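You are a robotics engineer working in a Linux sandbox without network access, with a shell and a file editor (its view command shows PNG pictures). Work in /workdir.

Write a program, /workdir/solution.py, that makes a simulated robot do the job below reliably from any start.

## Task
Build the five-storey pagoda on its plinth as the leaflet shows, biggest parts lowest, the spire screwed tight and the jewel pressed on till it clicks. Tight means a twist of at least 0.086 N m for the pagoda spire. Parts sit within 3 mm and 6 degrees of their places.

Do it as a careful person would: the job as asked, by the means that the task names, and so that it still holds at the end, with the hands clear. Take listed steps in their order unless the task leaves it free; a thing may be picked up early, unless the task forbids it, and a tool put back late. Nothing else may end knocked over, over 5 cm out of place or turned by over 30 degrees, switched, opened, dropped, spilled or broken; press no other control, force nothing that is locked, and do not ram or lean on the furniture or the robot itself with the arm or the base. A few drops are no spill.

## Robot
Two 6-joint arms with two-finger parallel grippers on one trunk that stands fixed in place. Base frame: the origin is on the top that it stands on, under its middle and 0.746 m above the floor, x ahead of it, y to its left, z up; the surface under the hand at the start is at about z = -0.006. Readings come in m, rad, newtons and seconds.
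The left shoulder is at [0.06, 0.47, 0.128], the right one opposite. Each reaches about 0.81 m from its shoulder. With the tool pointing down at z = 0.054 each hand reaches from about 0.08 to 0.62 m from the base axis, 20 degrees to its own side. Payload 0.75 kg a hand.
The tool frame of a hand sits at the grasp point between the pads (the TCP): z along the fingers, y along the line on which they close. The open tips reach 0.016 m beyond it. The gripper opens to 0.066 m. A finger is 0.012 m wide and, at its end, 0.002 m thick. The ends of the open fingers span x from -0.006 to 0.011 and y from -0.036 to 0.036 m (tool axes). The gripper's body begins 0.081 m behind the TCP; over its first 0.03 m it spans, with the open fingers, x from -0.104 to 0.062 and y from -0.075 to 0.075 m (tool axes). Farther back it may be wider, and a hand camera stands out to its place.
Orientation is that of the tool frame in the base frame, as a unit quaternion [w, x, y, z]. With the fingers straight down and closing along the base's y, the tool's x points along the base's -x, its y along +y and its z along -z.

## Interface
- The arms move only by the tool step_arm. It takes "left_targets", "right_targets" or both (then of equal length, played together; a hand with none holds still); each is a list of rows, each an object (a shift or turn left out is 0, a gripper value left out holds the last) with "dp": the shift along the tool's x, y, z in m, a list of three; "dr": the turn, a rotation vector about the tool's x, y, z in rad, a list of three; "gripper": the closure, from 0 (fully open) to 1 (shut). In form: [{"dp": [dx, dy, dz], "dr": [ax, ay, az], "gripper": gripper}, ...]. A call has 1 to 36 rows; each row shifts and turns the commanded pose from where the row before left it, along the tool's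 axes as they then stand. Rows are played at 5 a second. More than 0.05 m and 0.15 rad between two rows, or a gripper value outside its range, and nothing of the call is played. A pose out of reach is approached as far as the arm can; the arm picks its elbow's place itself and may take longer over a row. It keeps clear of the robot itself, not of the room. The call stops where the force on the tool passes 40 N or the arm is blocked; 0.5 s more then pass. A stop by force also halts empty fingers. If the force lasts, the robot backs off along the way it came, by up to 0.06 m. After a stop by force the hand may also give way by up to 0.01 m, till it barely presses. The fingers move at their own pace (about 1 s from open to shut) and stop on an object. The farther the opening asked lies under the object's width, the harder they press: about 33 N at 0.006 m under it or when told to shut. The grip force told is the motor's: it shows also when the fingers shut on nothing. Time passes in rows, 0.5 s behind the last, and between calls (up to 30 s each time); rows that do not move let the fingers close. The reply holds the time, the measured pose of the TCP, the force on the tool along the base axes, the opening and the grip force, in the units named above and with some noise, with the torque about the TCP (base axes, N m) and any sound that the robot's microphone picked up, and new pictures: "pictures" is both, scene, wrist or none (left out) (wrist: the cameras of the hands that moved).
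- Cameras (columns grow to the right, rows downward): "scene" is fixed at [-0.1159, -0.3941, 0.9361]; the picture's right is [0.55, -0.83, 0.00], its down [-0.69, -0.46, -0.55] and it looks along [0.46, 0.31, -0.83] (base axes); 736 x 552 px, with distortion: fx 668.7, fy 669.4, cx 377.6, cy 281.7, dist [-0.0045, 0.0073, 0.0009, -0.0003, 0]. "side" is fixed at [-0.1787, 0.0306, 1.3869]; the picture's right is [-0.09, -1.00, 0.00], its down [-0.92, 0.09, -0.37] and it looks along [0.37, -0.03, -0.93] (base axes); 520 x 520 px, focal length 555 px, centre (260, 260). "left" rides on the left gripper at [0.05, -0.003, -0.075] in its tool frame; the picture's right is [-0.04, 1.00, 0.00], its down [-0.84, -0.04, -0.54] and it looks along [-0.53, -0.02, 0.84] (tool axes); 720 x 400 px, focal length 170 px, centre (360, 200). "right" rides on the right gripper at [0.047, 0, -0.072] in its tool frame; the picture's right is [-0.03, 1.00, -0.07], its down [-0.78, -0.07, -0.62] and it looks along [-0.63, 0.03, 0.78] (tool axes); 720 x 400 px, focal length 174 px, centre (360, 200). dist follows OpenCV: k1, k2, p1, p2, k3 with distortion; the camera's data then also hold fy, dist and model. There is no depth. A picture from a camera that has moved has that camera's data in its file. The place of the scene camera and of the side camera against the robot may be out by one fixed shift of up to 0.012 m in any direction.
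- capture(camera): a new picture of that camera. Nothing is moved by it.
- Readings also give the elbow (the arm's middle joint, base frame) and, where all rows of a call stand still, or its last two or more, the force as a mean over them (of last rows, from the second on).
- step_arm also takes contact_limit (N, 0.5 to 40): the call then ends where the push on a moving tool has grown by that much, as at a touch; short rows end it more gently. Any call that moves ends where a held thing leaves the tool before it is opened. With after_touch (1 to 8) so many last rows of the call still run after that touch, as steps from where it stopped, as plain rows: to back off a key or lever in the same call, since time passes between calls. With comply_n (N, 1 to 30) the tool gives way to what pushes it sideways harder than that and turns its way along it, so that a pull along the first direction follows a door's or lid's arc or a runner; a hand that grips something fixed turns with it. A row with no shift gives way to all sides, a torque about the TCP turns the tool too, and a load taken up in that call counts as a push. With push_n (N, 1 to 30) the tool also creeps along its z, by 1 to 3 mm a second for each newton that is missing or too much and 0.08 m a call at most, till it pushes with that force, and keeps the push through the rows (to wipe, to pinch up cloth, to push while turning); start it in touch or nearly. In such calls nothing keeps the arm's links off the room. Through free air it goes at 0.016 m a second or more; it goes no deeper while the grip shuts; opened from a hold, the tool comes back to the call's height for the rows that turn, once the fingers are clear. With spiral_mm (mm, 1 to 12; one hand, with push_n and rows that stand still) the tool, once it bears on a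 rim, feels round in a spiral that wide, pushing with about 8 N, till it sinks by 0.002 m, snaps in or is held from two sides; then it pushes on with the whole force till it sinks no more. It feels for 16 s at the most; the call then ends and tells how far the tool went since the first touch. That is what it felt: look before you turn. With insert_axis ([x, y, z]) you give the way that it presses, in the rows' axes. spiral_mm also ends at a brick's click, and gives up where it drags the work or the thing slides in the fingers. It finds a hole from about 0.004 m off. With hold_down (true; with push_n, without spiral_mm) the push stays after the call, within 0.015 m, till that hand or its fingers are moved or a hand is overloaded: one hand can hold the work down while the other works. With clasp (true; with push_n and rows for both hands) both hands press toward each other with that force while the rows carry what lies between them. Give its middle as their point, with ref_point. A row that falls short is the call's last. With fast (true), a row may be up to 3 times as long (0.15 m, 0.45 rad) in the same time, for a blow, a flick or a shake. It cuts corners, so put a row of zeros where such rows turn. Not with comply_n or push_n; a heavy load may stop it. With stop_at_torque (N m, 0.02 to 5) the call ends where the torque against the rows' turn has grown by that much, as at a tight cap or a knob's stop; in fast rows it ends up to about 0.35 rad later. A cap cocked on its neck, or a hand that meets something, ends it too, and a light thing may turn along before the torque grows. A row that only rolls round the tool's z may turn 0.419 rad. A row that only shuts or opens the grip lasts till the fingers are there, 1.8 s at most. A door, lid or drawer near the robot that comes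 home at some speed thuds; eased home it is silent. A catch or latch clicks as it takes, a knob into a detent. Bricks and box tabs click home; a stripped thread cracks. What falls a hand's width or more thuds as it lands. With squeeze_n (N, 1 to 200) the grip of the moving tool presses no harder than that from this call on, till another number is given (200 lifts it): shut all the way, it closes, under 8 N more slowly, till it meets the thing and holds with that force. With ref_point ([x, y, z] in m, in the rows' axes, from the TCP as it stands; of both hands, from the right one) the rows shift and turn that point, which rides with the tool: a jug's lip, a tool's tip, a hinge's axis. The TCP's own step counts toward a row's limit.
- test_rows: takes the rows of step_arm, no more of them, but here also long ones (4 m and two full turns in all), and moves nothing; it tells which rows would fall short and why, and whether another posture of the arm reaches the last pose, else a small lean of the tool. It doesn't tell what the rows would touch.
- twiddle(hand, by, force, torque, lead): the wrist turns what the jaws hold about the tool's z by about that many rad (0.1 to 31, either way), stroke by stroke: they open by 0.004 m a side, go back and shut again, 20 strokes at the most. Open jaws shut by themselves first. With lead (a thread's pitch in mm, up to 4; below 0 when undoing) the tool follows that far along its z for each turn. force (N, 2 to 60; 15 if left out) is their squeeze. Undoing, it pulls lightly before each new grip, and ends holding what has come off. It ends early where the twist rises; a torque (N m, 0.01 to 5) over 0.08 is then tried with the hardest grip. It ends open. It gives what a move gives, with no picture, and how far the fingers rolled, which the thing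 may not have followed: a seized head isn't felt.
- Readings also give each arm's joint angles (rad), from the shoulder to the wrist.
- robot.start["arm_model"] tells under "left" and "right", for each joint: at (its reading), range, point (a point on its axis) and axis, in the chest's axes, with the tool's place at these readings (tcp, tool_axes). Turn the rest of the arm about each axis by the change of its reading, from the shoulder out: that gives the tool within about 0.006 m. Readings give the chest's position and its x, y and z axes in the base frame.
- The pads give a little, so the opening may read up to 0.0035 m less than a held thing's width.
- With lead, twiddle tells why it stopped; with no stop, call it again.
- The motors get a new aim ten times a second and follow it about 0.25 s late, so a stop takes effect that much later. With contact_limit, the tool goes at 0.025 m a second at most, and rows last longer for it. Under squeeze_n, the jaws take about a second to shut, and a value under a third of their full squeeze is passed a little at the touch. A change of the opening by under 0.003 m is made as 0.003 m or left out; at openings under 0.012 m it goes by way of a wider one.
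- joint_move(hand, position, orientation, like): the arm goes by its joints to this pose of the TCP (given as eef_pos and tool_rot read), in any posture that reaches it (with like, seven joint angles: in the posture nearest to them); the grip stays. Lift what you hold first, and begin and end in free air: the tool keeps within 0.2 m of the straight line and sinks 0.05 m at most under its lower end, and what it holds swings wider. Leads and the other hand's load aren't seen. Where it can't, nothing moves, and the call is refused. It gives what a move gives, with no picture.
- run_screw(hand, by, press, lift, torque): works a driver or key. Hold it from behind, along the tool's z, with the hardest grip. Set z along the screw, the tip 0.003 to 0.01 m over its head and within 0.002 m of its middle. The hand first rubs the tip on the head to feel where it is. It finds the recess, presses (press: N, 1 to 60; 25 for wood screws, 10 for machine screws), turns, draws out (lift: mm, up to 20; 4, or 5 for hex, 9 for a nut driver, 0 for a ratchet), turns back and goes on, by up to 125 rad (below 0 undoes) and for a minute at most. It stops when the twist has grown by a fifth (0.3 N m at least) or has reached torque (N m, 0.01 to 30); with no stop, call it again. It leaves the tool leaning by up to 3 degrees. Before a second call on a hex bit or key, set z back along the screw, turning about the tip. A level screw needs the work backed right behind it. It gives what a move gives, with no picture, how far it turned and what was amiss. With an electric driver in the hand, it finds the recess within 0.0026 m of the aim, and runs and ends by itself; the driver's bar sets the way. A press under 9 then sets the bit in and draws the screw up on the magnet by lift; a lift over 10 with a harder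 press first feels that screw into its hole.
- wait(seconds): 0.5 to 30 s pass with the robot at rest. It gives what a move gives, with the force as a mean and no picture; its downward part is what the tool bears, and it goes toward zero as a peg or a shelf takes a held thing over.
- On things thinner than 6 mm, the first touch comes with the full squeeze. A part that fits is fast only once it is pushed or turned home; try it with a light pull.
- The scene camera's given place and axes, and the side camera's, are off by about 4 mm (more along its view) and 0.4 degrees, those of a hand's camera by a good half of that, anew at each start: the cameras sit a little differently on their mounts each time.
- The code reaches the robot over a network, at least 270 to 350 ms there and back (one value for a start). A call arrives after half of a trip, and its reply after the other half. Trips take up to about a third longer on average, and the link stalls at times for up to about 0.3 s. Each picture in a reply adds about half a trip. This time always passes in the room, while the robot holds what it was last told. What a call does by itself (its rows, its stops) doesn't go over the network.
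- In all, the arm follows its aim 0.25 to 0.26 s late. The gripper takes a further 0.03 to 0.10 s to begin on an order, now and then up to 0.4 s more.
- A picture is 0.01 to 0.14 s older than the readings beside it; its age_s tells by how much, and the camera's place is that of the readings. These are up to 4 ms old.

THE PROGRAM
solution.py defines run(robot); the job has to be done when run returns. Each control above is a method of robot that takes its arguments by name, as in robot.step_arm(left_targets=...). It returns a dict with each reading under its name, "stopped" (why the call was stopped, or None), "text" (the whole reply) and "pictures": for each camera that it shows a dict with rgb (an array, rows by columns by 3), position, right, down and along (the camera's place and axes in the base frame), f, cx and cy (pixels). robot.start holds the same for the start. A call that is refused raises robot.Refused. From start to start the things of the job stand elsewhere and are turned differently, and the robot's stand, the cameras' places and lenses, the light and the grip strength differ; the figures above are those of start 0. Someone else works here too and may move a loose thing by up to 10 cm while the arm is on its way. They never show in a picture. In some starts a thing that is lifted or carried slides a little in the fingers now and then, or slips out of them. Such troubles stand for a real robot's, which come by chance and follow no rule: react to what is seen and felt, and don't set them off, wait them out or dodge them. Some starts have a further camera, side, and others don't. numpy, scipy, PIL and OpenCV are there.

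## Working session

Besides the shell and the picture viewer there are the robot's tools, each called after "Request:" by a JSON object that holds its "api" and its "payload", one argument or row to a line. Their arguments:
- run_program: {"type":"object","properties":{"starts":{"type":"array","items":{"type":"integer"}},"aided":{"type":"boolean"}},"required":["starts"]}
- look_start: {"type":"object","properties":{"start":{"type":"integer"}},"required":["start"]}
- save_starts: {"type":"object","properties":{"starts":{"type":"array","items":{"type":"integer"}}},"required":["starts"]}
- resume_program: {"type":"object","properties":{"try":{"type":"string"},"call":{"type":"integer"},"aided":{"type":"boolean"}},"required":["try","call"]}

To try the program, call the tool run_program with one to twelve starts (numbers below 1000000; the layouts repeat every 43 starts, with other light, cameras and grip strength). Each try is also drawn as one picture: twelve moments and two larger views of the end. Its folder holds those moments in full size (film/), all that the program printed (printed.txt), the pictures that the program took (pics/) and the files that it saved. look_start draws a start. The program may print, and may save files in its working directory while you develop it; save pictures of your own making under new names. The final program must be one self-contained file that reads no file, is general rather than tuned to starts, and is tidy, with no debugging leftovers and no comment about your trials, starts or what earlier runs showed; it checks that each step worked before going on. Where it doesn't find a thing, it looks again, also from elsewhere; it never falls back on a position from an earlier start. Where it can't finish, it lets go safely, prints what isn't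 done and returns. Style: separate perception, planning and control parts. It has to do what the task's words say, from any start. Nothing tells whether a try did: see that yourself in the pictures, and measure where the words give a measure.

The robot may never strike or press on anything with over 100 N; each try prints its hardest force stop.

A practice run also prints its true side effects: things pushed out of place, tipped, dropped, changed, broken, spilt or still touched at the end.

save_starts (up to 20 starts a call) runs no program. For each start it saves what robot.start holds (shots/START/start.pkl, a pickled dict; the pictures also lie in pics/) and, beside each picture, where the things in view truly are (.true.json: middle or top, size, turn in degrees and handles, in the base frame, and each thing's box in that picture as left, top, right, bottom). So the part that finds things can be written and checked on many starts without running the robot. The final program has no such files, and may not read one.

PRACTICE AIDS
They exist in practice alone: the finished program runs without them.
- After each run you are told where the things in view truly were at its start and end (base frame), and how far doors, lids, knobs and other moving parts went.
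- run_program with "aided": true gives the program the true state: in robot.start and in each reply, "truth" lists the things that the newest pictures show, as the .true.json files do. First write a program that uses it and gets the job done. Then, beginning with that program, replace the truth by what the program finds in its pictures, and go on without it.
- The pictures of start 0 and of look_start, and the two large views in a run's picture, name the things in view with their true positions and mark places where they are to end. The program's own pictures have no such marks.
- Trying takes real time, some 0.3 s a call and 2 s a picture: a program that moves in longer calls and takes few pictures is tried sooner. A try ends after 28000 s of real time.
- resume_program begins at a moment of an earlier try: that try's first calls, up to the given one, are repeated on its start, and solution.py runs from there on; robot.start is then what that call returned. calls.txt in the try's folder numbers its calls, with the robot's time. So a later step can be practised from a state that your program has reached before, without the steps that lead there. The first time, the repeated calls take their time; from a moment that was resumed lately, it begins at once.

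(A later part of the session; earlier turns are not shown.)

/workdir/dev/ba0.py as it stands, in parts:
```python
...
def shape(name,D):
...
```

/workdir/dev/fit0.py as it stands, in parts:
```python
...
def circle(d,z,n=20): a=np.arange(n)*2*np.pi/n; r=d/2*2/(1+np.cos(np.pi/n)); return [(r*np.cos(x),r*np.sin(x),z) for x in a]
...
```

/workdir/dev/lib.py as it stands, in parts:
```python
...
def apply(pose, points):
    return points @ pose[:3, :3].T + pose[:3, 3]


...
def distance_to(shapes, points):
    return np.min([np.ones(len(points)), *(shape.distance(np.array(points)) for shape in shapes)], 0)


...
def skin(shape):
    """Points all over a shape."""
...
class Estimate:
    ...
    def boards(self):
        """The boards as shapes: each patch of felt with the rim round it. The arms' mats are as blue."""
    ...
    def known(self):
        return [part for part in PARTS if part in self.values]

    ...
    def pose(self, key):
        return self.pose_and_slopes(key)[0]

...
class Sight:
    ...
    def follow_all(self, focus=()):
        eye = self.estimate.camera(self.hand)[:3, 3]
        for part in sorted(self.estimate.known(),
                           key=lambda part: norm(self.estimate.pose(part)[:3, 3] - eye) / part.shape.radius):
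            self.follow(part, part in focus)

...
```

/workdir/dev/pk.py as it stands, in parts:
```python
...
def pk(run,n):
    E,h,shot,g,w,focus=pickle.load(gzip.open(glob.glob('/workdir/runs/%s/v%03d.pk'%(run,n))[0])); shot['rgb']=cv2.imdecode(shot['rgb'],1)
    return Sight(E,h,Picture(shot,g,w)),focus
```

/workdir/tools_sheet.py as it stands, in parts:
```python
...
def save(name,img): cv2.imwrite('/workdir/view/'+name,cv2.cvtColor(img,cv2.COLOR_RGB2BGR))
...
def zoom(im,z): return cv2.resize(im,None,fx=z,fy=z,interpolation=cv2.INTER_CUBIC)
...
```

```bash
cd /workdir; cat src/30_estimate.py; cat dev/harness.py
```

```text
# ======================================================================================================
# Perception: one filter over the kit's scale, the arms' reading errors and the parts' poses
# ======================================================================================================

GROUND_CELL = 0.002
GROUND = np.moveaxis(np.mgrid[-0.1:0.66:GROUND_CELL, -0.62:0.62:GROUND_CELL], 0, -1)


class Filter:
    """An extended Kalman filter over named vectors and poses. A pose's error is a twist in its own axes."""

    def __init__(self, sizes):
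        ends = np.cumsum(list(sizes.values()))
        self.slots = {key: slice(end - size, end) for (key, size), end in zip(sizes.items(), ends)}
        self.values, self.cov = {}, np.zeros((ends[-1], ends[-1]))

    def select(self, key):
        return np.eye(len(self.cov))[self.slots[key]]

    def put(self, key, value, own, slopes=None):
        """Sets a quantity. Its error follows the others' by `slopes` and has the covariance `own` on top."""
        slot = self.slots[key]
        slopes = 0 * self.select(key) if slopes is None else slopes
        shared = slopes @ self.cov
        self.cov[slot], self.cov[:, slot] = shared, shared.T
        self.cov[slot, slot] = shared @ slopes.T + own
        self.values[key] = value

    def doubt(self, slopes):
        return slopes @ self.cov @ slopes.T

    def update(self, slopes, information, pull):
        gain = self.cov @ slopes.T @ np.linalg.inv(np.eye(len(pull)) + information @ self.doubt(slopes))
        step = gain @ pull
        self.cov = self.cov - gain @ information @ slopes @ self.cov
        carry = np.eye(len(step))
        for key, value in self.values.items():
            slot = self.slots[key]
            if value.ndim == 2:
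                self.values[key] = value @ twist(step[slot])
                carry[slot, slot] = adjoint(inverse(twist(step[slot])))
            else:
                self.values[key] = value + step[slot]
        self.cov = carry @ (self.cov + self.cov.T) @ carry.T / 2

    def measure(self, slope, miss, noise):
        """Takes in one number that is found to be off by `miss`, give or take `noise`."""
        self.update(slope[None], np.eye(1) / noise ** 2, np.ravel(miss) / noise ** 2)


class Estimate:
    """Where the hands, their cameras and the parts truly are."""

    ERRORS = {"offset": [0.02, 0.01, 0.015, 0.04, 0.03, 0.04], "base": [0.005] * 3 + [0.004, 0.004, 1e-4]}

    def __init__(self, start):
        sizes = {"scale": 1, **{part: 6 for part in PARTS}}
        for hand in HANDS:
            sizes.update({(hand, name): len(sd) for name, sd in self.ERRORS.items()})
            sizes.update({(hand, "mount"): 6, (hand, "play"): 6})
        self.filter = Filter(sizes)
        self.values = self.filter.values
        self.links = {hand: Linkage(start, hand) for hand in HANDS}
        self.joints, self.gaps, self.holders, self.tower, self.fastened = {}, {}, {}, [], set()
        self.fixtures = {hand: (ARM_FOOT, shift(link.foot * [1, 1, 0])) for hand, link in self.links.items()}
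        self.fixtures["mast"] = MAST, np.eye(4)
        self.felt = np.zeros(GROUND.shape[:2], bool)
        self.conviction = {}  # by how much a part has fitted better than it would end for end
        self.filter.put("scale", np.array([1.02]), np.array([[0.03 ** 2]]))
        self.read(start)
        for hand in HANDS:
            for name, sd in self.ERRORS.items():
                self.filter.put((hand, name), np.zeros(len(sd)), np.diag(sd) ** 2)
            shot = start["pictures"][hand]
            camera = frame_of_axes([shot["right"], shot["down"], shot["along"]], shot["position"])
            mount = inverse(self.links[hand].forward(self.joints[hand])) @ camera
            self.filter.put((hand, "mount"), mount, spread([1.5, 1.5, 3], 0.25))

    def read(self, reply):
        for hand in HANDS:
            joints = self.links[hand].read(reply)
            kept = np.exp(-2 * norm(joints - self.joints[hand])) if hand in self.joints else 0
            key = hand, "play"  # what the error model misses; it fades as the posture changes
            self.filter.put(key, kept * self.values.get(key, np.zeros(6)), (1 - kept ** 2) * spread(0.35, 0.12),
                            kept * self.filter.select(key))
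            self.joints[hand], self.gaps[hand] = joints, reply[f"{hand}_finger_gap"]

    def hear(self, sound):
        """Only the jewel clicks, and only while a hand is at the spire's tip."""
        if ("snap" in sound or "click" in sound) and SPIRE in self.tower:
            tip = apply(self.pose(SPIRE), Z * SPIRE.height)
            if min(norm(self.tool(hand)[:3, 3] - tip) for hand in HANDS) < 0.08:
                self.fastened.add(JEWEL)

    @property
    def scale(self):
        return self.values["scale"][0]

    @property
    def sized(self):
        return np.diag([self.scale] * 3 + [1])

    @property
    def table(self):
        return self.values[PLINTH][2, 3] if PLINTH in self.values else 0.0

    def boards(self):
        """The boards as shapes: each patch of felt with the rim round it. The arms' mats are as blue."""
        mats = np.any([(np.abs(GROUND - link.foot[:2] + [0.1, 0]) < [0.21, 0.12]).all(-1)
                       for link in self.links.values()], 0)
        (patches, count), shapes = label(binary_erosion(self.felt, iterations=2)), []
        for patch in (patches == 1 + index for index in range(count)):
            if patch.sum() > 30 and mats[patch].mean() < 0.5:
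                outline = cv2.convexHull(np.float32(GROUND[patch]))
                rim = np.array(square((19.5, -20), (19.5, 0))) @ turn(-Z * cv2.minAreaRect(outline)[2] * DEG)
                top = np.insert(outline, 2, self.table + BOARD_HEIGHT, axis=2) / MM
                shapes.append(Shape([((top + rim).reshape(-1, 3), FELT)]))
        return shapes

    def plates(self):
        """The plates that the arms stand on, as shapes."""
        return [Shape([(FOOT_PLATE + (link.foot + self.values[hand, "base"][:3]) * [1, 1, 0] / MM, ROBOT)])
                for hand, link in self.links.items()]

    def held_by(self, hand):
        return next((part for part, holder in self.holders.items() if holder == hand), None)

    def known(self):
        return [part for part in PARTS if part in self.values]

    def loose(self):
        return [part for part in self.known() if part not in self.tower and part not in self.holders]

    def tool_and_slopes(self, hand, joints=None):
        joints, select = self.joints[hand] if joints is None else joints, self.filter.select
        pose, by_joint = self.links[hand].jacobian(joints + self.values[hand, "offset"])
        slopes = by_joint @ select((hand, "offset"))
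        slopes += adjoint(inverse(pose)) @ select((hand, "base"))
        return (twist(self.values[hand, "base"]) @ pose @ twist(self.values[hand, "play"]),
                slopes + select((hand, "play")))

    def pose_and_slopes(self, key):
        """The pose in the base frame of a part or a camera mount, and how its error follows the state's."""
        own, slopes = self.values[key], self.filter.select(key)
        hand = self.holders.get(key) if key in PARTS else key[0]
        if hand is None:
            return own, slopes
        tool, tool_slopes = self.tool_and_slopes(hand)
        return tool @ own, slopes + adjoint(inverse(own)) @ tool_slopes

    def tool(self, hand, joints=None):
        return self.tool_and_slopes(hand, joints)[0]

    def pose(self, key):
        return self.pose_and_slopes(key)[0]

    def middle(self, part):
        return apply(self.pose(part), part.shape.middle * self.scale)

    def camera(self, hand):
        return self.pose((hand, "mount"))

    def joints_for(self, hand, tool):
        """The readings at which the hand truly stands at `tool`, or None."""
        goal = inverse(twist(self.values[hand, "base"])) @ tool @ inverse(twist(self.values[hand, "play"]))
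        true = self.links[hand].solve(goal)
        return None if true is None else true - self.values[hand, "offset"]

    def sighting(self, hand, part):
        """The pose in which a hand's camera should see a part, and how its error follows the state's."""
        camera, camera_slopes = self.pose_and_slopes((hand, "mount"))
        pose, slopes = self.pose_and_slopes(part)
        seen = inverse(camera) @ pose
        slopes = slopes - adjoint(inverse(seen)) @ camera_slopes
        slopes[:3] += inverse(seen)[:3, 3:] / self.scale @ self.filter.select("scale")
        return seen, slopes

    def weigh(self, fit, slopes, noise):
        """Softens a fit's evidence by the noise of the shape models. Gives it with its surprise (chi squared)."""
        soften = np.linalg.inv(np.eye(6) + fit.information @ noise)
        information, pull = soften @ fit.information, soften @ fit.pull
        doubt = self.filter.doubt(slopes) + 1e-3 * noise
        tight, loose = (np.linalg.inv(information + np.linalg.inv(cov)) for cov in (doubt, doubt + spread(5, 10)))
        return information, pull, pull @ (loose - tight) @ pull

    def locate(self, part, pose):
        """Notes a newly found part. The plinth stands level on the table and begins the tower."""
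        self.holders.pop(part, None)
        self.conviction[part] = 0.0
        if part is PLINTH:
            level = frame(turn(Z * heading(pose[:, 0])), [*pose[:2, 3], self.table])
            self.filter.put(part, level, spread([50, 50, 10], [0.1, 0.1, 30]))
            self.tower = [part]
        else:
            self.filter.put(part, pose, spread(10, 15))

    def rest_jewel(self):
        """Draws the jewel, whose distance pictures tell poorly, onto the table or the board that it lies on."""
        pose, slopes = self.pose_and_slopes(JEWEL)
        rise = pose[2, :3] @ (adjoint(shift(-JEWEL.shape.middle)) @ slopes)[:3] - self.filter.select(PLINTH)[2]
        on_board = distance_to(self.boards(), [[*self.middle(JEWEL)[:2], self.table]]) < 0.003
        gap = self.table + BOARD_HEIGHT * on_board - apply(pose @ self.sized, JEWEL.shape.points)[:, 2].min()
        if abs(gap) < max(5 * MM, 3 * np.sqrt(self.filter.doubt(rise))):
            self.filter.measure(rise, gap, 0.4 * MM)

    def rest_spire(self):
        """Where the spire lies on even ground, its taper tells its slope better than a picture does."""
        pose, slopes = self.pose_and_slopes(SPIRE)
        dip = unit(cross(Z, pose[:3, 2])) @ pose[:3, :3] @ slopes[3:]
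        under = apply(pose @ self.sized, np.linspace(0, Z * SPIRE.seat, 6)) * [1, 1, 0] + Z * self.table
        off_board, miss = distance_to(self.boards(), under), np.pi / 2 + SPIRE_TAPER - angle(pose[:3, 2], Z)
        if abs(miss) < 15 * DEG and (off_board.min() > 0.003 or off_board.max() < -0.003):
            self.filter.measure(dip, miss, 0.6 * DEG)

    def loosen(self, key, own):
        self.filter.put(key, self.values[key], own, self.filter.select(key))

    def unsettle(self, part, hand):
        """Allows for a hand's camera showing a part far off: it has moved, or the arm errs in a new way."""
        if part in self.tower:
            self.shake_tower(slide=50)
            self.loosen((hand, "base"), spread(3, [0.2, 0.2, 0]))
            self.loosen((hand, "offset"), np.eye(6) * 0.005 ** 2)
        else:
            self.loosen(part, spread(5, 2) if part.round and part in self.holders else spread(10, 15))

    def forget(self, part):
        self.holders.pop(part, None)
        self.values.pop(part, None)

    def attach(self, part, hand, in_hand):
        """Notes that a hand holds a part. Of the small jewel the distance from the camera is least sure."""
        view = unit(apply(in_hand, part.shape.middle) - self.values[hand, "mount"][:3, 3])
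        own, back = spread([0.7, 0.3, 0.7], [1, 1.5, 0.7]), adjoint(inverse(in_hand))
        own[:3, :3] += np.outer(view, view) * (1.8 * MM) ** 2 * (part is JEWEL)
        self.filter.put(part, in_hand, back @ own @ back.T)
        self.holders[part] = hand
        self.fastened.discard(part)

    def let_slide(self, hand):
        """Allows for a held part having crept along the pads."""
        part = self.held_by(hand)
        if part:
            back = adjoint(inverse(self.values[part]) @ shift(0.01 * Z))
            self.loosen(part, back @ spread([0.3, 0.02, 0.3], [0.05, 0.5, 0.05]) @ back.T)

    def release(self, part, own):
        pose, slopes = self.pose_and_slopes(part)
        self.holders.pop(part)
        self.filter.put(part, pose, own, slopes)

    def expect_on_tower(self, part, own):
        """Supposes that a part rests on the tower's top, give or take the covariance `own`."""
        pose, slopes = self.pose_and_slopes(self.tower[-1])
        resting = self.seat() @ shift(Z * part.proud)
        self.filter.put(part, resting, own, adjoint(inverse(resting) @ pose) @ slopes)

    def count_in(self, part):
        """Adds a part to the tower if it has been seen where it belongs."""
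        off = inverse(self.seat()) @ self.pose(part)
        if norm(apply(off, part.shape.middle)[:2]) < 2.5 * MM and abs(off[2, 3] - part.proud) < 3 * MM:
            self.expect_on_tower(part, spread([0.3, 0.3, 1 if part.round else 0.3], 0.5))
            self.tower.append(part)
        return part in self.tower

    def daylight(self, part):
        """How far a part of the tower stands over its seat."""
        under = self.tower[self.tower.index(part) - 1]
        return self.pose(part)[2, 3] - self.pose(under)[2, 3] - under.seat * self.scale

    def shake_tower(self, slide=1.0, wind=0.5):
        """Allows for the tower having slid as a whole under a touch, and for the play in each of its joints."""
        for level, base in enumerate(self.tower):
            push = sum(self.filter.select(part).T @ adjoint(inverse(self.values[part]) @ self.values[base])
                       for part in self.tower[level:])
            own = (spread([0.15, 0.15, 0.02], [0.03, 0.03, wind]) if level
                   else spread([slide, slide, 0.02], [0.01, 0.01, slide]))
            self.filter.cov += push @ own @ push.T

    def winding(self, part):
        """How far a square part of the tower is turned against the plinth."""
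        return wrap(heading(self.pose(part)[:, 0]) - heading(self.pose(PLINTH)[:, 0]), np.pi / 2)

    def wind_tower(self, top):
        """Expects the tower to be wound evenly within its play, with the top roof at the angle `top`."""
        squares = [part for part in self.tower if not part.round]
        for part, share in zip(squares, np.linspace(0, 1, len(squares))):
            self.values[part] = self.values[part] @ spin(Z * (top * share - self.winding(part)))
        self.shake_tower(wind=0.8)

    def seat(self, yaw=0.0):
        """Where the next part belongs: on the tower's top, square with the plinth but for `yaw`."""
        top = self.tower[-1]
        return frame(turn(Z * (heading(self.pose(PLINTH)[:, 0]) + (0 if top.round else self.winding(top)) + yaw)),
                     apply(self.pose(top), Z * top.seat * self.scale))
from rig import *
import gzip,traceback,resource
PX=[None]
def say(*a):
    px=PX[0]; print(' ',*a,file=px.f,flush=True); print(px.n,*a,file=open('say.txt','a'))
def err(E,p):
    T=PX[0].T
    if tname(p) not in T or p not in E.values: return ''
    t=T[tname(p)]; return '%s%s %.0f/%d'%(short(p),((E.middle(p)-t['centre'])*1000).round(1),angle(E.pose(p)[:3,2],Z)/DEG,t['tilt'])
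def wrapm(cls,name,after=None,before=None):
    f=getattr(cls,name)
    def g(s,*a,**k):
        if before: before(s,*a,**k)
        r=f(s,*a,**k)
        if after: after(s,r,*a,**k)
        return r
    g.__name__=name; setattr(cls,name,g)
def seen(S): return ' '.join('%s:%d/%d'%(short(p),q*10,c) for p,(q,c) in S.seen.items())
def pre_follow(S,focus=()):
    pic=S.picture; px=PX[0]
    with gzip.open('v%03d.pk'%px.n,'wb',1) as f:
        shot=dict(px.last['pictures'][S.hand]); g=pic.rgb.reshape(-1,3).sum(0,dtype=float)/shot['rgb'].reshape(-1,3).sum(0); shot['rgb']=cv2.imencode('.png',shot['rgb'])[1]
        pickle.dump((S.estimate,S.hand,shot,g,pic.table_warmth,focus),f)
def post_follow(S,r,focus=()): say('look',S.hand[0],seen(S),'|',*[err(S.estimate,p)+('' if p in S.seen else ' UNSEEN') for p in focus])
wrapm(Sight,'follow_all',post_follow,pre_follow)
wrapm(Sight,'search',lambda S,r,parts,doubted=(): say('search',*[err(S.estimate,p) or short(p) for p in parts if p in S.seen],'| not',*[short(p) for p in parts if p not in S.seen]))
wrapm(Arm,'settle',lambda A,r,goal,al,carried=np.eye(4),tries=5: say('settle',(A.miss(goal,carried)*1000).round(1),'b %.1f'%A.bearing))
wrapm(Arm,'lower',lambda A,r,goal,carried,*a: say('lower',(A.miss(goal,carried)*1000).round(1),'b %.1f'%A.bearing))
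wrapm(Arm,'press',lambda A,r,goal,carried,*a: say('press',(A.miss(goal,carried)*1000).round(1),A.lift,'snap'*(JEWEL in A.estimate.fastened)))
wrapm(Planner,'pick',lambda P,k: say('pick',k.hand and (round(k.cost,1),k.hand,round(np.arctan2(-k.grip[2,0],-k.grip[2,2])/DEG),round(k.gap*1000),k.interim is not None and k.interim[:3,3])))
wrapm(Arm,'permits',lambda A,r,g: say('permits',r))
wrapm(Finisher,'inspect',lambda s,r,*a: say('inspect',*tw(s.estimate)))
wrapm(Planner,'strokes',lambda P,k: say('strokes',k and (k.hand,np.array(k[1:])/DEG)))
wrapm(Stacker,'take',lambda s,r,part,pick,**k: say('held',(untwist(s.estimate.values[part]@pick.grip)*1000).round(1),'gap',round((s.estimate.gaps[pick.hand]-part.hold_width*s.estimate.scale)*1000,1)))
def tw(E):
    T=PX[0].T; return np.round([E.winding(p)/DEG for p in ROOFS]),[round(wrap(T[tname(p)]['yaw']-T['pagoda plinth']['yaw'],90)) for p in PARTS[1:11] if T],T and (T['pagoda plinth']['yaw'],T['pagoda spire']['yaw'],T['pagoda spire']['foot_top_z']),'h %.1f'%((E.pose(SPIRE)[2,3]-E.pose(ROOFS[4])[2,3]-ROOFS[4].seat*E.scale)*1000)
wrapm(Finisher,'stroke',lambda s,r,k,h,*t: say('stroke',np.diff(h)/DEG,t,r))
wrapm(Finisher,'watch',lambda s,r,*a: say('watch',*tw(s.estimate)))
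def post_survey(s,r,*a):
    E=s.estimate; say('scale %.3f'%E.scale,s.body.gains,s.body.table_warmths,*[err(E,p)+';' for p in PARTS]); L=E.fixtures['leaflet'][1]; say('leaflet',apply(L,X*.096),heading(L[:,0])/DEG-90,PX[0].T.get('pagoda leaflet'))
wrapm(Scout,'survey',post_survey)
def pre_attempt(s,name,action,*a):
    say('STEP',name,*a,'t',PX[0].__dict__.get('last',{}).get('time_s')); pickle.dump((PX[0],(s,)),gzip.open('c%03d.ck'%PX[0].n,'wb',1))
    if STOP[0] and STOP[0] in name: raise KeyboardInterrupt
wrapm(Job,'attempt',None,pre_attempt)
STOP=[None]
def lprint(*a): say('PRINT',*a); print(PX[0].n,*[str(x)[-70:] for x in a])
lib.print=lprint
def go(robot,ck=None,stop=None):
    STOP[0]=stop; t0=time.time()
    if ck:
        px,(job,)=pickle.load(gzip.open('/workdir/runs/'+ck+'.ck')); n,T=px.n,px.T; px.__init__(robot); px.n=n; px.T={**T,**px.T}; PX[0]=px
    else: PX[0]=px=Proxy(robot); job=Job(px)
    try: job.work()
    except KeyboardInterrupt: pass
    except Exception: say(traceback.format_exc()); print(traceback.format_exc()[-300:])
    print(px.n,'calls %.0f min cpu %.0f s %d MB'%((time.time()-t0)/60,time.process_time(),resource.getrusage(0).ru_maxrss/1000))
```

```bash
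cd /workdir; awk '$1>=560' runs/057_start417/say.txt | cut -c1-190 | head -90
```

```text
560 look r ro0:7/1 pl:8/8 |
560 search | not
563 look r  |  UNSEEN
563 search | not je
566 look r ro0:8/2 ro3:6/3 pl:8/3 sp:9/2 |
566 search | not
568 look r  |
568 search | not
570 look r  |  UNSEEN
570 search je[ 6.5  0.  -5.4] 1/0 | not
572 look r je:10/4 | je[  5.8   2.3 -10.9] 3/0
572 search je[  5.8   2.3 -10.9] 3/0 | not
574 permits True
575 permits True
576 permits True
577 permits True
578 permits True
579 permits True
580 permits True
581 permits True
582 permits True
583 permits True
584 permits True
585 permits True
586 permits True
587 permits True
588 permits True
589 permits True
590 permits True
591 permits True
592 permits True
593 permits True
594 permits True
595 permits True
596 permits True
597 permits True
598 permits True
599 permits True
600 permits True
601 permits True
602 permits True
603 permits True
604 permits True
604 pick (np.float64(14.4), 'right', 45, 25, False)
608 look r je:8/10 | je[ 5.6  2.3 -8.4] 3/0
608 search | not
609 settle [-1.   0.4 -0.3  1.7  1.4 -2.4] b -0.5
610 look r pl:6/22 je:8/0 | je[ 4.6  1.3 -7.3] 3/0
610 search | not
611 settle [-0.6 -0.  -0.7 -4.  -1.6  1. ] b 0.1
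614 lower [ -0.2  -2.1  -5.  -20.6  -2.3   3.4] b 15.4
615 PRINT Trying to put the jewel on: the fingers didn't get down to the jewel.
615 STEP free the hands t 1442.3
617 STEP put the jewel on 1 t 1446.6
620 look r sp:7/15 | sp[-0.2 -0.   0.9] 0/0
622 look r ro4:9/12 sp:8/5 | sp[-0.3  0.1  0.8] 1/0
625 look r  |  UNSEEN
625 search je[ 5.6 -0.3 -5.3] 3/0 | not
627 look r je:10/1 | je[ 4.9  1.6 -8.5] 2/0
627 search je[ 4.9  1.6 -8.5] 2/0 | not
629 permits True
630 permits True
631 permits True
632 permits True
633 permits True
634 permits True
635 permits True
636 permits True
637 permits True
638 permits True
639 permits True
640 permits True
641 permits True
642 permits True
643 permits True
644 permits True
645 permits True
646 permits True
647 permits True
648 permits True
649 permits True
650 permits True
651 permits True
652 permits True
653 permits True
653 pick (np.float64(15.9), 'right', -30, 25, array([ 0.26, -0.3 ,  0.01]))
656 look r je:10/18 | je[ 1.7 -0.4 -5.7] 4/0
656 search | not
657 settle [-0.1 -0.9  1.1  5.5 -0.9  0.6] b -2.7
658 look r je:10/1 | je[ 1.8 -1.1 -5.5] 3/0
```

```bash
cd /workdir; grep -n "leaflet\|scale" runs/057_start428/say.txt | cut -c1-700; awk '$1>=420' runs/057_start428/say.txt | cut -c1-190 | head -30; cat dev/pk.py dev/qv.py
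```

```text
43:36 scale 1.004 {'left': array([0.85, 0.93, 1.07]), 'right': array([0.81, 0.87, 0.96])} {'left': np.float64(0.5359344482421875), 'right': np.float64(0.5178525447845459)} pl[-2.8 -7.1  1.3] 0/0; st0[-6.  -6.5  1.2] 1/0; ro0[ 1.5 -7.  -0.3] 0/0; st1[ -7.2 -11.   -2. ] 1/0; ro1[-0.  -7.  -0.5] 1/0; st2[-7.1 -8.8  1.4] 1/0; ro2[-0.8 -3.9 -1.5] 1/0; st3[-5.2 -7.9  1.6] 1/0; ro3[ 0.2 -4.9 -4.1] 1/0; st4[-6.5 -7.9  1.8] 2/0; ro4[-5.  -9.3  1.6] 1/0; sp[ -6.6 -10.    1.4] 103/102; je[288.2  86.8   5.9] 90/90;
44:36 leaflet [ 0.59  0.02 -0.01] -80.0 {'name': 'pagoda leaflet', 'centre': [0.599, 0.039, 0.124], 'size': [0.42, 0.193, 0.265], 'yaw': -80.0, 'tilt': 0, 'foot_top_z': [-0.009, 0.257]}
422 settle [-0.1 -1.4 -0.3  1.5 -1.5  6.9] b -1.7
424 lower [  0.    0.8 -26.    1.8  -2.6  12.3] b -1.6
429 lower [-0.   1.  -0.4 -6.5  2.7 11.7] b 3.1
432 look r ro4:9/0 ro3:10/0 ro2:10/0 ro0:9/0 pl:10/0 | ro4[-3.  -7.5 -0.1] 0/0
432 STEP put the spire on 0 t 964.2
435 look r ro0:8/0 pl:9/0 |  UNSEEN
435 search sp[-5.3 -8.1 -3.5] 101/102 | not
437 look r sp:8/1 | sp[-5.7 -9.5 -1.6] 103/102
437 search sp[-5.7 -9.5 -1.6] 103/102 | not
437 pick None
437 PRINT Trying to put the spire on: the fingers can't get at the spire.
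437 STEP free the hands t 981.3
439 STEP put the spire on 1 t 985.6
441 look r ro4:9/0 ro3:8/0 ro2:10/0 ro1:10/0 | ro4[-3.1 -6.4 -0.7] 0/0
443 look r ro4:9/2 ro3:9/0 | ro4[-2.9 -6.9 -0.7] 0/0
445 look r  |  UNSEEN
445 search sp[ -5.2 -10.6  -0. ] 96/102 | not
447 look r sp:8/3 | sp[ -5.4 -10.   -1.4] 99/102
447 search sp[ -5.4 -10.   -1.4] 99/102 | not
447 pick None
447 PRINT Trying to put the spire on: the fingers can't get at the spire.
447 STEP free the hands t 1015.3
449 STEP put the spire on 2 t 1019.5
451 look r ro4:8/0 ro3:9/0 | ro4[-2.8 -7.  -0.8] 0/0
453 look r ro4:8/0 ro3:9/0 ro2:10/0 | ro4[-2.9 -7.1 -0.8] 0/0
455 look r  |  UNSEEN
455 search sp[-5.4 -9.3 -2.5] 101/102 | not
457 look r sp:8/1 | sp[-5.8 -9.4 -2. ] 102/102
457 search sp[-5.8 -9.4 -2. ] 102/102 | not
457 pick None
from du import *
import gzip
def pk(run,n):
    E,h,shot,g,w,focus=pickle.load(gzip.open(glob.glob('/workdir/runs/%s/v%03d.pk'%(run,n))[0])); shot['rgb']=cv2.imdecode(shot['rgb'],1)
    return Sight(E,h,Picture(shot,g,w)),focus
from pk import *
def qshot(S,p,size=330):
    E=S.estimate; M=inverse(E.camera(S.hand))@E.pose(p)@E.sized; pic=S.picture
    u=pic.project(apply(M,p.shape.points)); c=(u.min(0)+u.max(0))/2; w=min(400,np.ptp(u,axis=0).max()*1.3+10); z=size/w
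    im=cv2.warpAffine(np.clip(pic.rgb,0,255).astype(np.uint8),np.c_[np.eye(2)*z,size/2-c*z],(size,size),flags=cv2.INTER_CUBIC)
    o=pic.outline(p.shape,M,S.things([p]),6/z)
    if len(o.points):
        px=pic.project(apply(M,o.points)); off,sure=pic.find_edges(px,o,2)
        for v,a,b in zip(((px-c)*z+size/2).round().astype(int),off,sure): cv2.circle(im,tuple(map(int,v)),1,(0,0,255) if b<=.15 else (255,0,255) if abs(a)>1 else (0,255,0),-1)
    cv2.putText(im,short(p)+' %.2f/%d'%S.seen.get(p,(0,0)),(2,12),0,.45,(255,255,0)); return im
if __name__=='__main__':
    ims=[]
    for a in sys.argv[1:]:
        if 'start' in a: run=a; continue
        n,names=a.split(':'); S,f=pk(run,int(n)); S.follow_all(f)
        for p in PARTS:
            if short(p) in names.split(',') and p in S.estimate.values: ims.append(qshot(S,p)); cv2.putText(ims[-1],run[9:]+':'+n,(2,324),0,.45,(255,255,0))
    save('s.png',grid(ims,4))
```

```bash
cd /workdir; cat src/35_sight.py
```

```text
# ======================================================================================================
# Perception: following and finding the parts in the hand cameras' pictures
# ======================================================================================================

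FINGER_COLOUR, STONE_COLOUR = np.array([30.4, 28.7, 26.8]), np.array([146.0, 146.0, 146.0])
GOOD_FIT = 0.65

Finding = namedtuple("Finding", "merit part fit")


def lattice(count):
    """Points that fill the square from -1 to 1."""
    return np.array(list(itertools.product(np.linspace(-1, 1, count), repeat=2)))


def resting_poses(part, tumbled):
    """The ways in which a part can rest on a level surface, with its middle over the origin."""
    turns = [turn(Z * yaw * DEG) for yaw in range(0, 1 if part.round else 90, 10)]
    slopes = (90,) if part.round else {"storey": (90, 122), "roof": (180,)}.get(part.kind, ()) if tumbled else ()
    turns += [turn(Z * yaw * DEG) @ turn(Y * slope * DEG) for yaw, slope in box(range(0, 360, 15), slopes)]
    return [frame(rotation, [*-(rotation @ part.shape.middle)[:2], -(part.shape.points @ rotation[2]).min()])
            for rotation in turns]


class Sight:
    """One picture of a hand camera, read against the estimate as it stands."""

    def __init__(self, estimate, hand, picture):
        self.estimate, self.hand, self.picture = estimate, hand, picture
        self.seen = {}

    def things(self, but=()):
        """What stands in front of the camera, as (shape, pose) in its axes."""
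        estimate, back = self.estimate, inverse(self.estimate.camera(self.hand))
        return ([(make_fingers(estimate.gaps[hand]), back @ estimate.tool(hand)) for hand in HANDS]
                + [(shape, back @ pose) for shape, pose in estimate.fixtures.values()]
                + [(part.shape, back @ estimate.pose(part) @ estimate.sized)
                   for part in estimate.known() if part not in but])

    def colours_of(self, material, things=None):
        """The colours of the pixels that should show some material."""
        pixels = (lattice(240) + 1) / 2 * (self.picture.size - 1)
        shown = (self.picture.cast(things or self.things(), pixels)[1] == material).reshape(240, 240)
        return self.picture.colours(pixels.reshape(240, 240, 2))[binary_erosion(shown, iterations=1 if things else 2)]

    def fit_fingers(self):
        """Learns from the fingers' outline how the camera sits on the hand."""
        estimate, key = self.estimate, (self.hand, "mount")
        slopes = -adjoint(estimate.values[key]) @ estimate.filter.select(key)
        fit = self.picture.fit(make_fingers(estimate.gaps[self.hand]), inverse(estimate.values[key]),
                               2 * estimate.filter.doubt(slopes) + spread(0.5, 0.05))
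        if fit and fit.quality > GOOD_FIT:
            estimate.filter.update(slopes, *estimate.weigh(fit, slopes, spread(0.3, 0.2))[:2])

    def fit(self, part, start, doubt, others):
        fit = self.picture.fit(part.shape, start, doubt, others, self.estimate.scale)
        if fit and 0.4 < fit.quality < 0.8:
            fit = self.picture.fit(part.shape, fit.pose, doubt, others, self.estimate.scale)
        return fit if fit and fit.quality > GOOD_FIT and fit.count > (20 if part is JEWEL else 45) else None

    def right_way_round(self, part, fit):
        """For a part whose ends look much alike: the fit, or its reverse if the views so far speak for that."""
        estimate, middle = self.estimate, shift(0.9 * part.shape.middle)
        reverse = self.fit(part, fit.pose @ middle @ spin(X * np.pi) @ inverse(middle),
                           adjoint(middle) @ spread(2, 5) @ adjoint(middle).T, self.things([part]))
        estimate.conviction[part] += fit.quality - (reverse.quality if reverse else 0.55)
        if estimate.conviction[part] > -0.08:
            return fit
        estimate.locate(part, estimate.camera(self.hand) @ reverse.pose)
        return reverse

    def absorb(self, part, fit, may_have_moved=True):
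        """Feeds the filter with a fit. A fit far off the estimate is dropped, or shows a move."""
        estimate = self.estimate
        if part is JEWEL and part in estimate.loose():
            fit = self.right_way_round(part, fit)
        expected, slopes = estimate.sighting(self.hand, part)
        gap = inverse(expected) @ fit.pose
        back = adjoint(frame(gap[:3, :3]))
        information = back @ fit.information @ back.T
        fit = fit._replace(information=information, pull=back @ fit.pull + information @ untwist(gap))
        to_camera = inverse(fit.pose)[:3, 3]
        blur = (0.1 * MM + 0.0012 * norm(to_camera)) * (1.5 if part.round else 1)
        lean = blur / part.shape.radius / DEG
        about_middle = adjoint(shift(part.shape.middle))
        noise = about_middle @ spread(blur / MM, [lean, lean, 90 if part.round else lean]) @ about_middle.T
        noise[:3, :3] += np.outer(to_camera, to_camera) * (blur / part.shape.radius) ** 2
        information, pull, surprise = estimate.weigh(fit, slopes, noise)
        if surprise > 30:
            if fit.quality < 0.7 or not may_have_moved:
                return
            estimate.unsettle(part, self.hand)
            slopes = estimate.sighting(self.hand, part)[1]
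        estimate.filter.update(slopes, information, pull)
        self.seen[part] = fit.quality, surprise

    def follow(self, part, may_have_moved):
        """Looks for a part where it is expected. A held one may have slid down, even by one of the spire's rings."""
        expected, slopes = self.estimate.sighting(self.hand, part)
        middle = apply(expected, part.shape.middle)
        if (norm(middle) > min(0.45, 0.1 + 10 * part.shape.radius)
                or not (may_have_moved or self.picture.contains(self.picture.project(middle)))):
            return
        others, about_middle = self.things([part]), adjoint(shift(part.shape.middle))
        slid = expected @ shift(-0.0047 * self.estimate.pose(part)[2, :3])
        for slack in [spread(0.7, 1.5), spread(4, 10)][:1 + may_have_moved]:
            doubt = 2 * self.estimate.filter.doubt(slopes) + about_middle @ slack @ about_middle.T
            fit = self.fit(part, expected, doubt, others)
            if may_have_moved and part in self.estimate.holders:
                lower = self.fit(part, slid, doubt, others)
                if lower and lower.quality > (fit.quality if fit else GOOD_FIT) + 0.12:
                    fit = lower
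            if fit:
                self.absorb(part, fit, may_have_moved)
                return

    def follow_all(self, focus=()):
        eye = self.estimate.camera(self.hand)[:3, 3]
        for part in sorted(self.estimate.known(),
                           key=lambda part: norm(self.estimate.pose(part)[:3, 3] - eye) / part.shape.radius):
            self.follow(part, part in focus)

    def misses_tower(self):
        """Whether the tower's top should show well, and yet neither the tower's edges nor its red are there."""
        tower = self.estimate.tower
        expected = self.estimate.sighting(self.hand, tower[-1])[0]
        if set(tower) & set(self.seen) or self.picture.exposure(tower[-1].bulk, expected, self.things(tower)) < 0.6:
            return False
        reds = likeness(self.colours_of(RED, [(tower[-1].shape, expected @ self.estimate.sized)]), 0)[:, RED]
        return reds.sum() <= 0.15 * len(reds)

    def ground_view(self, height, but=()):
        """The picture laid onto the ground cells at some height: their colours, and which of them it shows
        with no known thing in the way."""
        camera = self.estimate.camera(self.hand)
        places = np.dstack([GROUND, np.full(GROUND.shape[:2], height)])
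        seen = apply(inverse(camera), places)
        pixels = self.picture.project(seen)
        free = (self.picture.contains(pixels, 2) & (seen[..., 2] > 0.02)
                & (norm(GROUND - camera[:2, 3], axis=2) < min(0.3, 1.3 * (camera[2, 3] - height))))
        free[free] = np.isinf(self.picture.cast(self.things(but), pixels[free])[0])
        return self.picture.colours(pixels), binary_erosion(free, iterations=2)

    def map_boards(self):
        colours, free = self.ground_view(self.estimate.table + BOARD_HEIGHT)
        self.estimate.felt[free] = likeness(colours[free], 0)[:, FELT] > 0.5

    def table_warmths(self):
        colours, free = self.ground_view(self.estimate.table)
        suits = likeness(colours[free], 0)
        return warmth_of(colours[free][suits[:, [RED, FELT, PAPER, ROBOT]].max(1, initial=0) < 0.3])

    def spots(self, part, but=()):
        """Places that look like this kind of part and that no known thing explains, best first."""
        height = self.level_of(part) + (0.005 if part.round else 0.02)
        size, least = (0.0045, 0.18) if part is JEWEL else (0.014, 0.12)
        colours, free = self.ground_view(height, but)

        def blurred(values, blur):
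            image = np.zeros(free.shape, np.float32)
            image[free] = values
            return gaussian_filter(image, blur / GROUND_CELL)

        warmths = np.maximum(warmth_of(colours[free]), self.picture.table_warmth)
        suits = likeness(colours[free], blurred(warmths, 3 * size)[free] / blurred(1, 3 * size)[free]).T
        if part is PLINTH:
            stone_ring = 1.4 * blurred(suits[STONE], 0.027) - 0.9 * blurred(suits[STONE], 0.009)
            response = 1.5 * stone_ring * blurred(suits[WOOD], 0.009)
        else:
            response = blurred(suits[BRASS if part.round else RED], size)
        peaks = (response == maximum_filter(response, 13)) & (response > least)
        return [np.r_[place, height] for place in GROUND[peaks][np.argsort(-response[peaks])][:8]]

    def level_of(self, part):
        """About how high a part's foot is: in the tower, or else on the table or on a board."""
        if part in self.estimate.tower:
            return self.estimate.pose(part)[2, 3]
        return self.estimate.table + (0 if part is PLINTH else 0.6 * BOARD_HEIGHT)

    def match(self, part, pose, others, reach):
        """Slides a part's silhouette over the picture to where its colours suit best: (score, pose there)."""
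        picture, back = self.picture, inverse(self.estimate.camera(self.hand))
        seen = back @ pose @ self.estimate.sized
        corners = picture.project(apply(seen, part.bulk.points))
        pixels = corners.min(0) + (lattice(24) + 1) / 2 * np.ptp(corners, axis=0)
        material = picture.cast([(part.shape, seen)], pixels)[1]
        shown = (material != ROOM) & picture.contains(pixels) & np.isinf(picture.cast(others, pixels)[0])
        slides = np.c_[lattice(15), np.zeros(225)] * reach
        middles = picture.project(apply(back, apply(pose, part.shape.middle) + slides))
        suits = picture.suits_at(pixels[shown] + (middles - middles[112])[:, None], material[shown])
        weights = np.where(np.isin(material[shown], (TILE, STONE)), 0.25, 1)
        scores = (suits - 0.4) @ weights * np.prod(np.ptp(corners, axis=0))
        return scores.max(), shift(slides[scores.argmax()]) @ pose

    def recognise(self, spot, parts, but=()):
        """Which of the parts lies at a spot: a finding, or None."""
        estimate, others = self.estimate, self.things(but)
        camera, camera_slopes = estimate.pose_and_slopes((self.hand, "mount"))
        level, findings = self.level_of(parts[0]), []
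        for part in parts:
            matches = [(0, shift([*spot[:2], level]) @ pose) for pose in resting_poses(part, len(parts) == 1)]
            for reach, kept in (0.032 if part is SPIRE else 0.012, 8), (0.004, 6 if part is JEWEL else 2):
                matches = sorted((self.match(part, pose, others[:2], reach) for _, pose in matches),
                                 key=lambda entry: -entry[0])[:kept]
            for score, pose in matches:
                start, back = inverse(camera) @ pose, adjoint(frame(pose[:3, :3].T, part.shape.middle))
                if score <= 0 or self.picture.exposure(part.bulk, start, others) < (0.5 if part is PLINTH else 0.8):
                    continue
                doubt = (back @ spread(4, [6, 6, 10]) @ back.T
                         + estimate.filter.doubt(adjoint(inverse(start)) @ camera_slopes) / 4)
                fit = self.fit(part, start, doubt, others)
                if fit:
                    found = camera @ fit.pose
                    lowest = apply(found @ estimate.sized, part.shape.points)[:, 2].min()
                    foot = (lowest + found[2, 3]) / 2 if found[2, 2] > 0.9 else lowest
                    off = (foot - level) / (0.004 + np.sqrt(np.trace(doubt[:3, :3]) - 3 * 0.004 ** 2))
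                    findings.append(Finding(fit.quality - 0.02 * off ** 2, part, fit))
        if not findings:
            return None
        kind = max(findings, key=lambda finding: finding.fit.count * (finding.fit.quality - 0.5)).part.kind
        best = max((finding for finding in findings if finding.part.kind == kind), key=lambda finding: finding.merit)
        return best if best.merit > (0.64 if best.part is SPIRE else 0.7) else None

    def search(self, parts, doubted=()):
        """Looks for those of some parts, all of one look, that aren't seen yet, at the spots that no other
        known thing explains but the doubted ones."""
        estimate, parts = self.estimate, [part for part in parts if part not in self.seen]
        but = [*parts, *doubted]
        findings = [self.recognise(spot, parts, but) for spot in (self.spots(parts[0], but) if parts else ())]
        for _, part, fit in sorted(filter(None, findings), key=lambda finding: -finding.merit):
            found = estimate.camera(self.hand) @ fit.pose
            rivals = [other for other in estimate.loose()
                      if norm(estimate.middle(other) - apply(found, part.shape.middle)) < 0.015]
            if part in self.seen or set(rivals) & set(self.seen):
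                continue
            for rival in rivals:
                estimate.forget(rival)
            if part in estimate.tower:
                yaw = heading((inverse(found) @ estimate.pose(part))[:, 0])
                fit = self.fit(part, fit.pose @ spin(Z * (yaw - wrap(yaw, np.pi / 2))), spread(1, 1), self.things(but))
            else:
                estimate.locate(part, found)
            if fit:
                self.absorb(part, fit)

    def take_stock(self):
        """Finds the loose storeys and roofs that are new, have been moved, or were taken for others."""
        loose = [part for part in STOREYS + ROOFS if part not in [*self.estimate.tower, *self.estimate.holders]]
        self.search(loose)

    def leaflet_votes(self, stands):
        """How well the picture suits the leaflet at each stand (x, y, yaw): paper inside its rim, none outside."""
        across, up = np.linspace(-0.19, 0.19, 8), np.linspace(0.15, 0.9, 4)
        marks = np.array(box(across, (0.04, 0.3), (1,)) + box((-0.195, 0.195), up, (1,))
                         + box(across, (-0.06,), (-1,)) + box((-0.23, 0.23), up - 0.1, (-1,)))
        flat = stands[:, :2] @ [[1], [1j]] + np.exp(1j * stands[:, 2:]) * (0.186 * marks[:, 1] + 1j * marks[:, 0])
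        heights = self.estimate.table + 0.265 * marks[:, 1].clip(0) + 0 * flat.real
        seen = apply(inverse(self.estimate.camera(self.hand)), np.stack([flat.real, flat.imag, heights], -1))
        pixels = self.picture.project(seen)
        shown = self.picture.contains(pixels) * (1 - self.picture.suits_at(pixels, ROBOT))
        return (shown * (self.picture.suits_at(pixels, PAPER) - 0.45)) @ marks[:, 2]
```

```bash
cd /workdir; cat dev/du.py; cat dev/rig.py | head -70; ls runs/057_start417 | grep -v "\.pk" | tr '\n' ' '; ls runs/057_start428 | grep -v "\.pk" | tr '\n' ' '
```

```text
import sys,os; os.environ['OMP_NUM_THREADS']=os.environ['OPENBLAS_NUM_THREADS']='1'; sys.path[:0]=['/workdir','/workdir/dev']
from lib import *; import lib
from tools_sheet import load,truth,save,grid,zoom,rd,crop
import pickle,time,glob
np.set_printoptions(precision=2,suppress=True,linewidth=200)
def tname(p): return {'plinth':'pagoda plinth','spire':'pagoda spire','jewel':'spire jewel'}.get(p.name) or p.name.replace(' ',' pagoda ')
BY={p.name:p for p in PARTS}
def draw(pic,things,z=2,only=None,cols=None):
    im=zoom(np.clip(pic.rgb,0,255).astype(np.uint8),z)
    for i,(s,M) in enumerate(things):
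        if only is not None and i not in only: continue
        o=pic.outline(s,M,things[:i]+things[i+1:],3/z)
        u=np.round((pic.project(apply(M,o.points))+0.5)*z-0.5).astype(int)
        im[u[:,1],u[:,0]]=cols[i] if cols else (0,255,0)
    return im
def campose(p): return frame_of_axes([p['right'],p['down'],p['along']],p['position'])
def tpose(t,part,s):
    R=turn(Z*t['yaw']*DEG); return frame(R,np.array(t['centre'])-[0,0,part.height*s/2])
def short(p): return p.kind[:2]+(str((STOREYS+ROOFS).index(p)%5) if p.kind in('storey','roof') else '')
def shot(S,p,size=220,pose=None):
    E=S.estimate; M=(inverse(E.camera(S.hand))@E.pose(p) if pose is None else pose)@E.sized; pic=S.picture
    u=pic.project(apply(M,p.shape.points)); c=(u.min(0)+u.max(0))/2; w=min(400,np.ptp(u,axis=0).max()*1.3+10); z=size/w
    im=cv2.warpAffine(np.clip(pic.rgb,0,255).astype(np.uint8),np.c_[np.eye(2)*z,size/2-c*z],(size,size),flags=cv2.INTER_CUBIC)
    o=pic.outline(p.shape,M,S.things([p]),4/z); v=np.clip(((pic.project(apply(M,o.points))-c)*z+size/2).round().astype(int),0,size-1); im[v[:,1],v[:,0]]=(0,255,0)
    cv2.putText(im,short(p)+' %.2f/%d'%S.seen.get(p,(0,0)),(2,12),0,.45,(255,255,0)); return im
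import copyreg
def _part(n): return BY[n]
copyreg.pickle(Part,lambda p:(_part,(p.name,)))
def _compat(cls,**defaults):
    def ss(s,d): s.__dict__.update({k:f() for k,f in defaults.items()}); s.__dict__.update(d)
    cls.__setstate__=ss
_compat(Estimate,conviction=Counter); _compat(Stacker,snags=list); _compat(Scout,kit=lambda:np.array([.3,-.2,0]))
import sys,os,pickle,time; sys.path[:0]=['/workdir/dev']
from du import *
class Proxy:
    "counts calls, keeps truth"
    def __init__(s,robot): s.r=robot; s.start=robot.start; s.Refused=robot.Refused; s.n=0; s.T={t['name']:t for t in robot.start.get('truth',[])}; s.f=open('trace.txt','a')
    def __getstate__(s): return dict(n=s.n,T=s.T)
    def __setstate__(s,d): s.__dict__.update(d)
    def __getattr__(s,k):
        if k.startswith('_') or k=='r': raise AttributeError(k)
        def f(**kw):
            t0=time.time(); r=getattr(s.r,k)(**kw); t1=time.time(); tt='[%.1f+%.1f]'%(t0-s.__dict__.get('t',t0),t1-t0); s.t=t1; s.n+=1; s.T.update({t['name']:t for t in r.get('truth',[])}); s.last=r
            ex={a:b for a,b in r.items() if not a.startswith(('left_','right_','chest')) and 'joints allow' not in a and a not in ('text','truth','pictures','time_s') and b is not None}
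            h=kw.get('hand') or ('left' if 'left_targets' in kw else 'right')
            print(s.n,tt,r.get('time_s'),k[:4],h[0],len(kw.get(h+'_targets',[])),{a:b for a,b in kw.items() if 'targets' not in a},*[r.get(h+x) for x in ('_eef_pos','_ft_force','_wrist_torque','_finger_gap','_grip_force')],ex,file=s.f,flush=True); s.ex=ex
            return r
        return f
def keep(name,px,*obj): pickle.dump((px,obj),open(name+'.ck','wb')); print('CK',name,px.n)
def restore(path,robot):
    px,obj=pickle.load(open('/workdir/runs/'+path+'.ck','rb')); n,T=px.n,px.T; px.__init__(robot); px.n=n; px.T={**T,**px.T}; return (px,*obj)
c000.ck c036.ck c066.ck c098.ck c129.ck c162.ck c198.ck c228.ck c235.ck c237.ck c276.ck c321.ck c349.ck c385.ck c387.ck c389.ck c407.ck c418.ck c458.ck c541.ck c554.ck c615.ck c617.ck c662.ck c664.ck c717.ck c719.ck c764.ck c766.ck c814.ck c816.ck c860.ck c862.ck c902.ck c904.ck c949.ck c951.ck c984.ck c986.ck calls.txt film film.png pics printed.txt say.txt solution.py trace.txt c000.ck c036.ck c080.ck c119.ck c151.ck c191.ck c225.ck c261.ck c298.ck c312.ck c314.ck c358.ck c398.ck c432.ck c437.ck c439.ck c447.ck c449.ck c457.ck c459.ck c467.ck c469.ck c477.ck c479.ck c487.ck c489.ck c497.ck c499.ck c507.ck c509.ck c517.ck c519.ck calls.txt film film.png pics printed.txt say.txt solution.py trace.txt 
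```

```bash
cd /workdir; cat > dev/mapv.py <<'EOF'
from pk import *
def mapv(run,n,z=2):
    S,f=pk(run,n); S.follow_all(f); E=S.estimate
    im=np.zeros(GROUND.shape[:2]+(3,),np.uint8)+60; im[E.felt]=(60,60,220)
    P=np.dstack([GROUND,np.full(GROUND.shape[:2],E.table)]).reshape(-1,3)
    d=distance_to(E.boards(),P).reshape(GROUND.shape[:2]); im[np.abs(d)<0.0012]=(0,255,0)
    im=zoom(im,z)
    def px(p): return (int((p[1]+.62)/.002*z),int((p[0]+.1)/.002*z))
    for p in E.known():
        for q in apply(E.pose(p)@E.sized,p.shape.points)[::3]: cv2.circle(im,px(q),0,(255,255,0) if p.round else (255,60,60))
    for s,M in E.fixtures.values():
        for q in apply(M,skin(s)): cv2.circle(im,px(q),0,(200,200,200))
    return im[::-1,::-1],S
if __name__=='__main__':
    im,S=mapv(sys.argv[1],int(sys.argv[2]),2)
    pic=np.clip(S.picture.rgb,0,255).astype(np.uint8)
    out=np.zeros((im.shape[0]+400,im.shape[1],3),np.uint8); out[:im.shape[0]]=im; out[-400:,:720]=pic
    save('s.png',out)
EOF
cd dev; python3 mapv.py 057_start417 572; cp ../view/s.png ../view/s1.png; python3 mapv.py 057_start428 437; grep -n "scale" ../runs/057_start417/say.txt | cut -c1-800
```

```text
43:36 scale 1.059 {'left': array([0.8 , 0.79, 0.78]), 'right': array([0.89, 0.86, 0.84])} {'left': np.float64(0.4229741096496582), 'right': np.float64(0.4380054473876953)} pl[-0.1  0.7  1.8] 0/0; st0[-0.4 -0.2  5.4] 0/0; ro0[-4.   0.3  2.3] 1/0; st1[-0.8  1.   7.2] 1/0; ro1[-1.8  1.4  0.5] 1/0; st2[-0.8 -0.3  5.1] 1/0; ro2[-1.7  1.5 -0.3] 1/0; st3[-0.7 -0.7  4.6] 1/0; ro3[-2.   0.9  1.4] 1/0; st4[-0.7  1.   6. ] 2/0; ro4[-1.   1.9  4.3] 1/0; sp[0.1 1.2 4.4] 94/95; ;
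```

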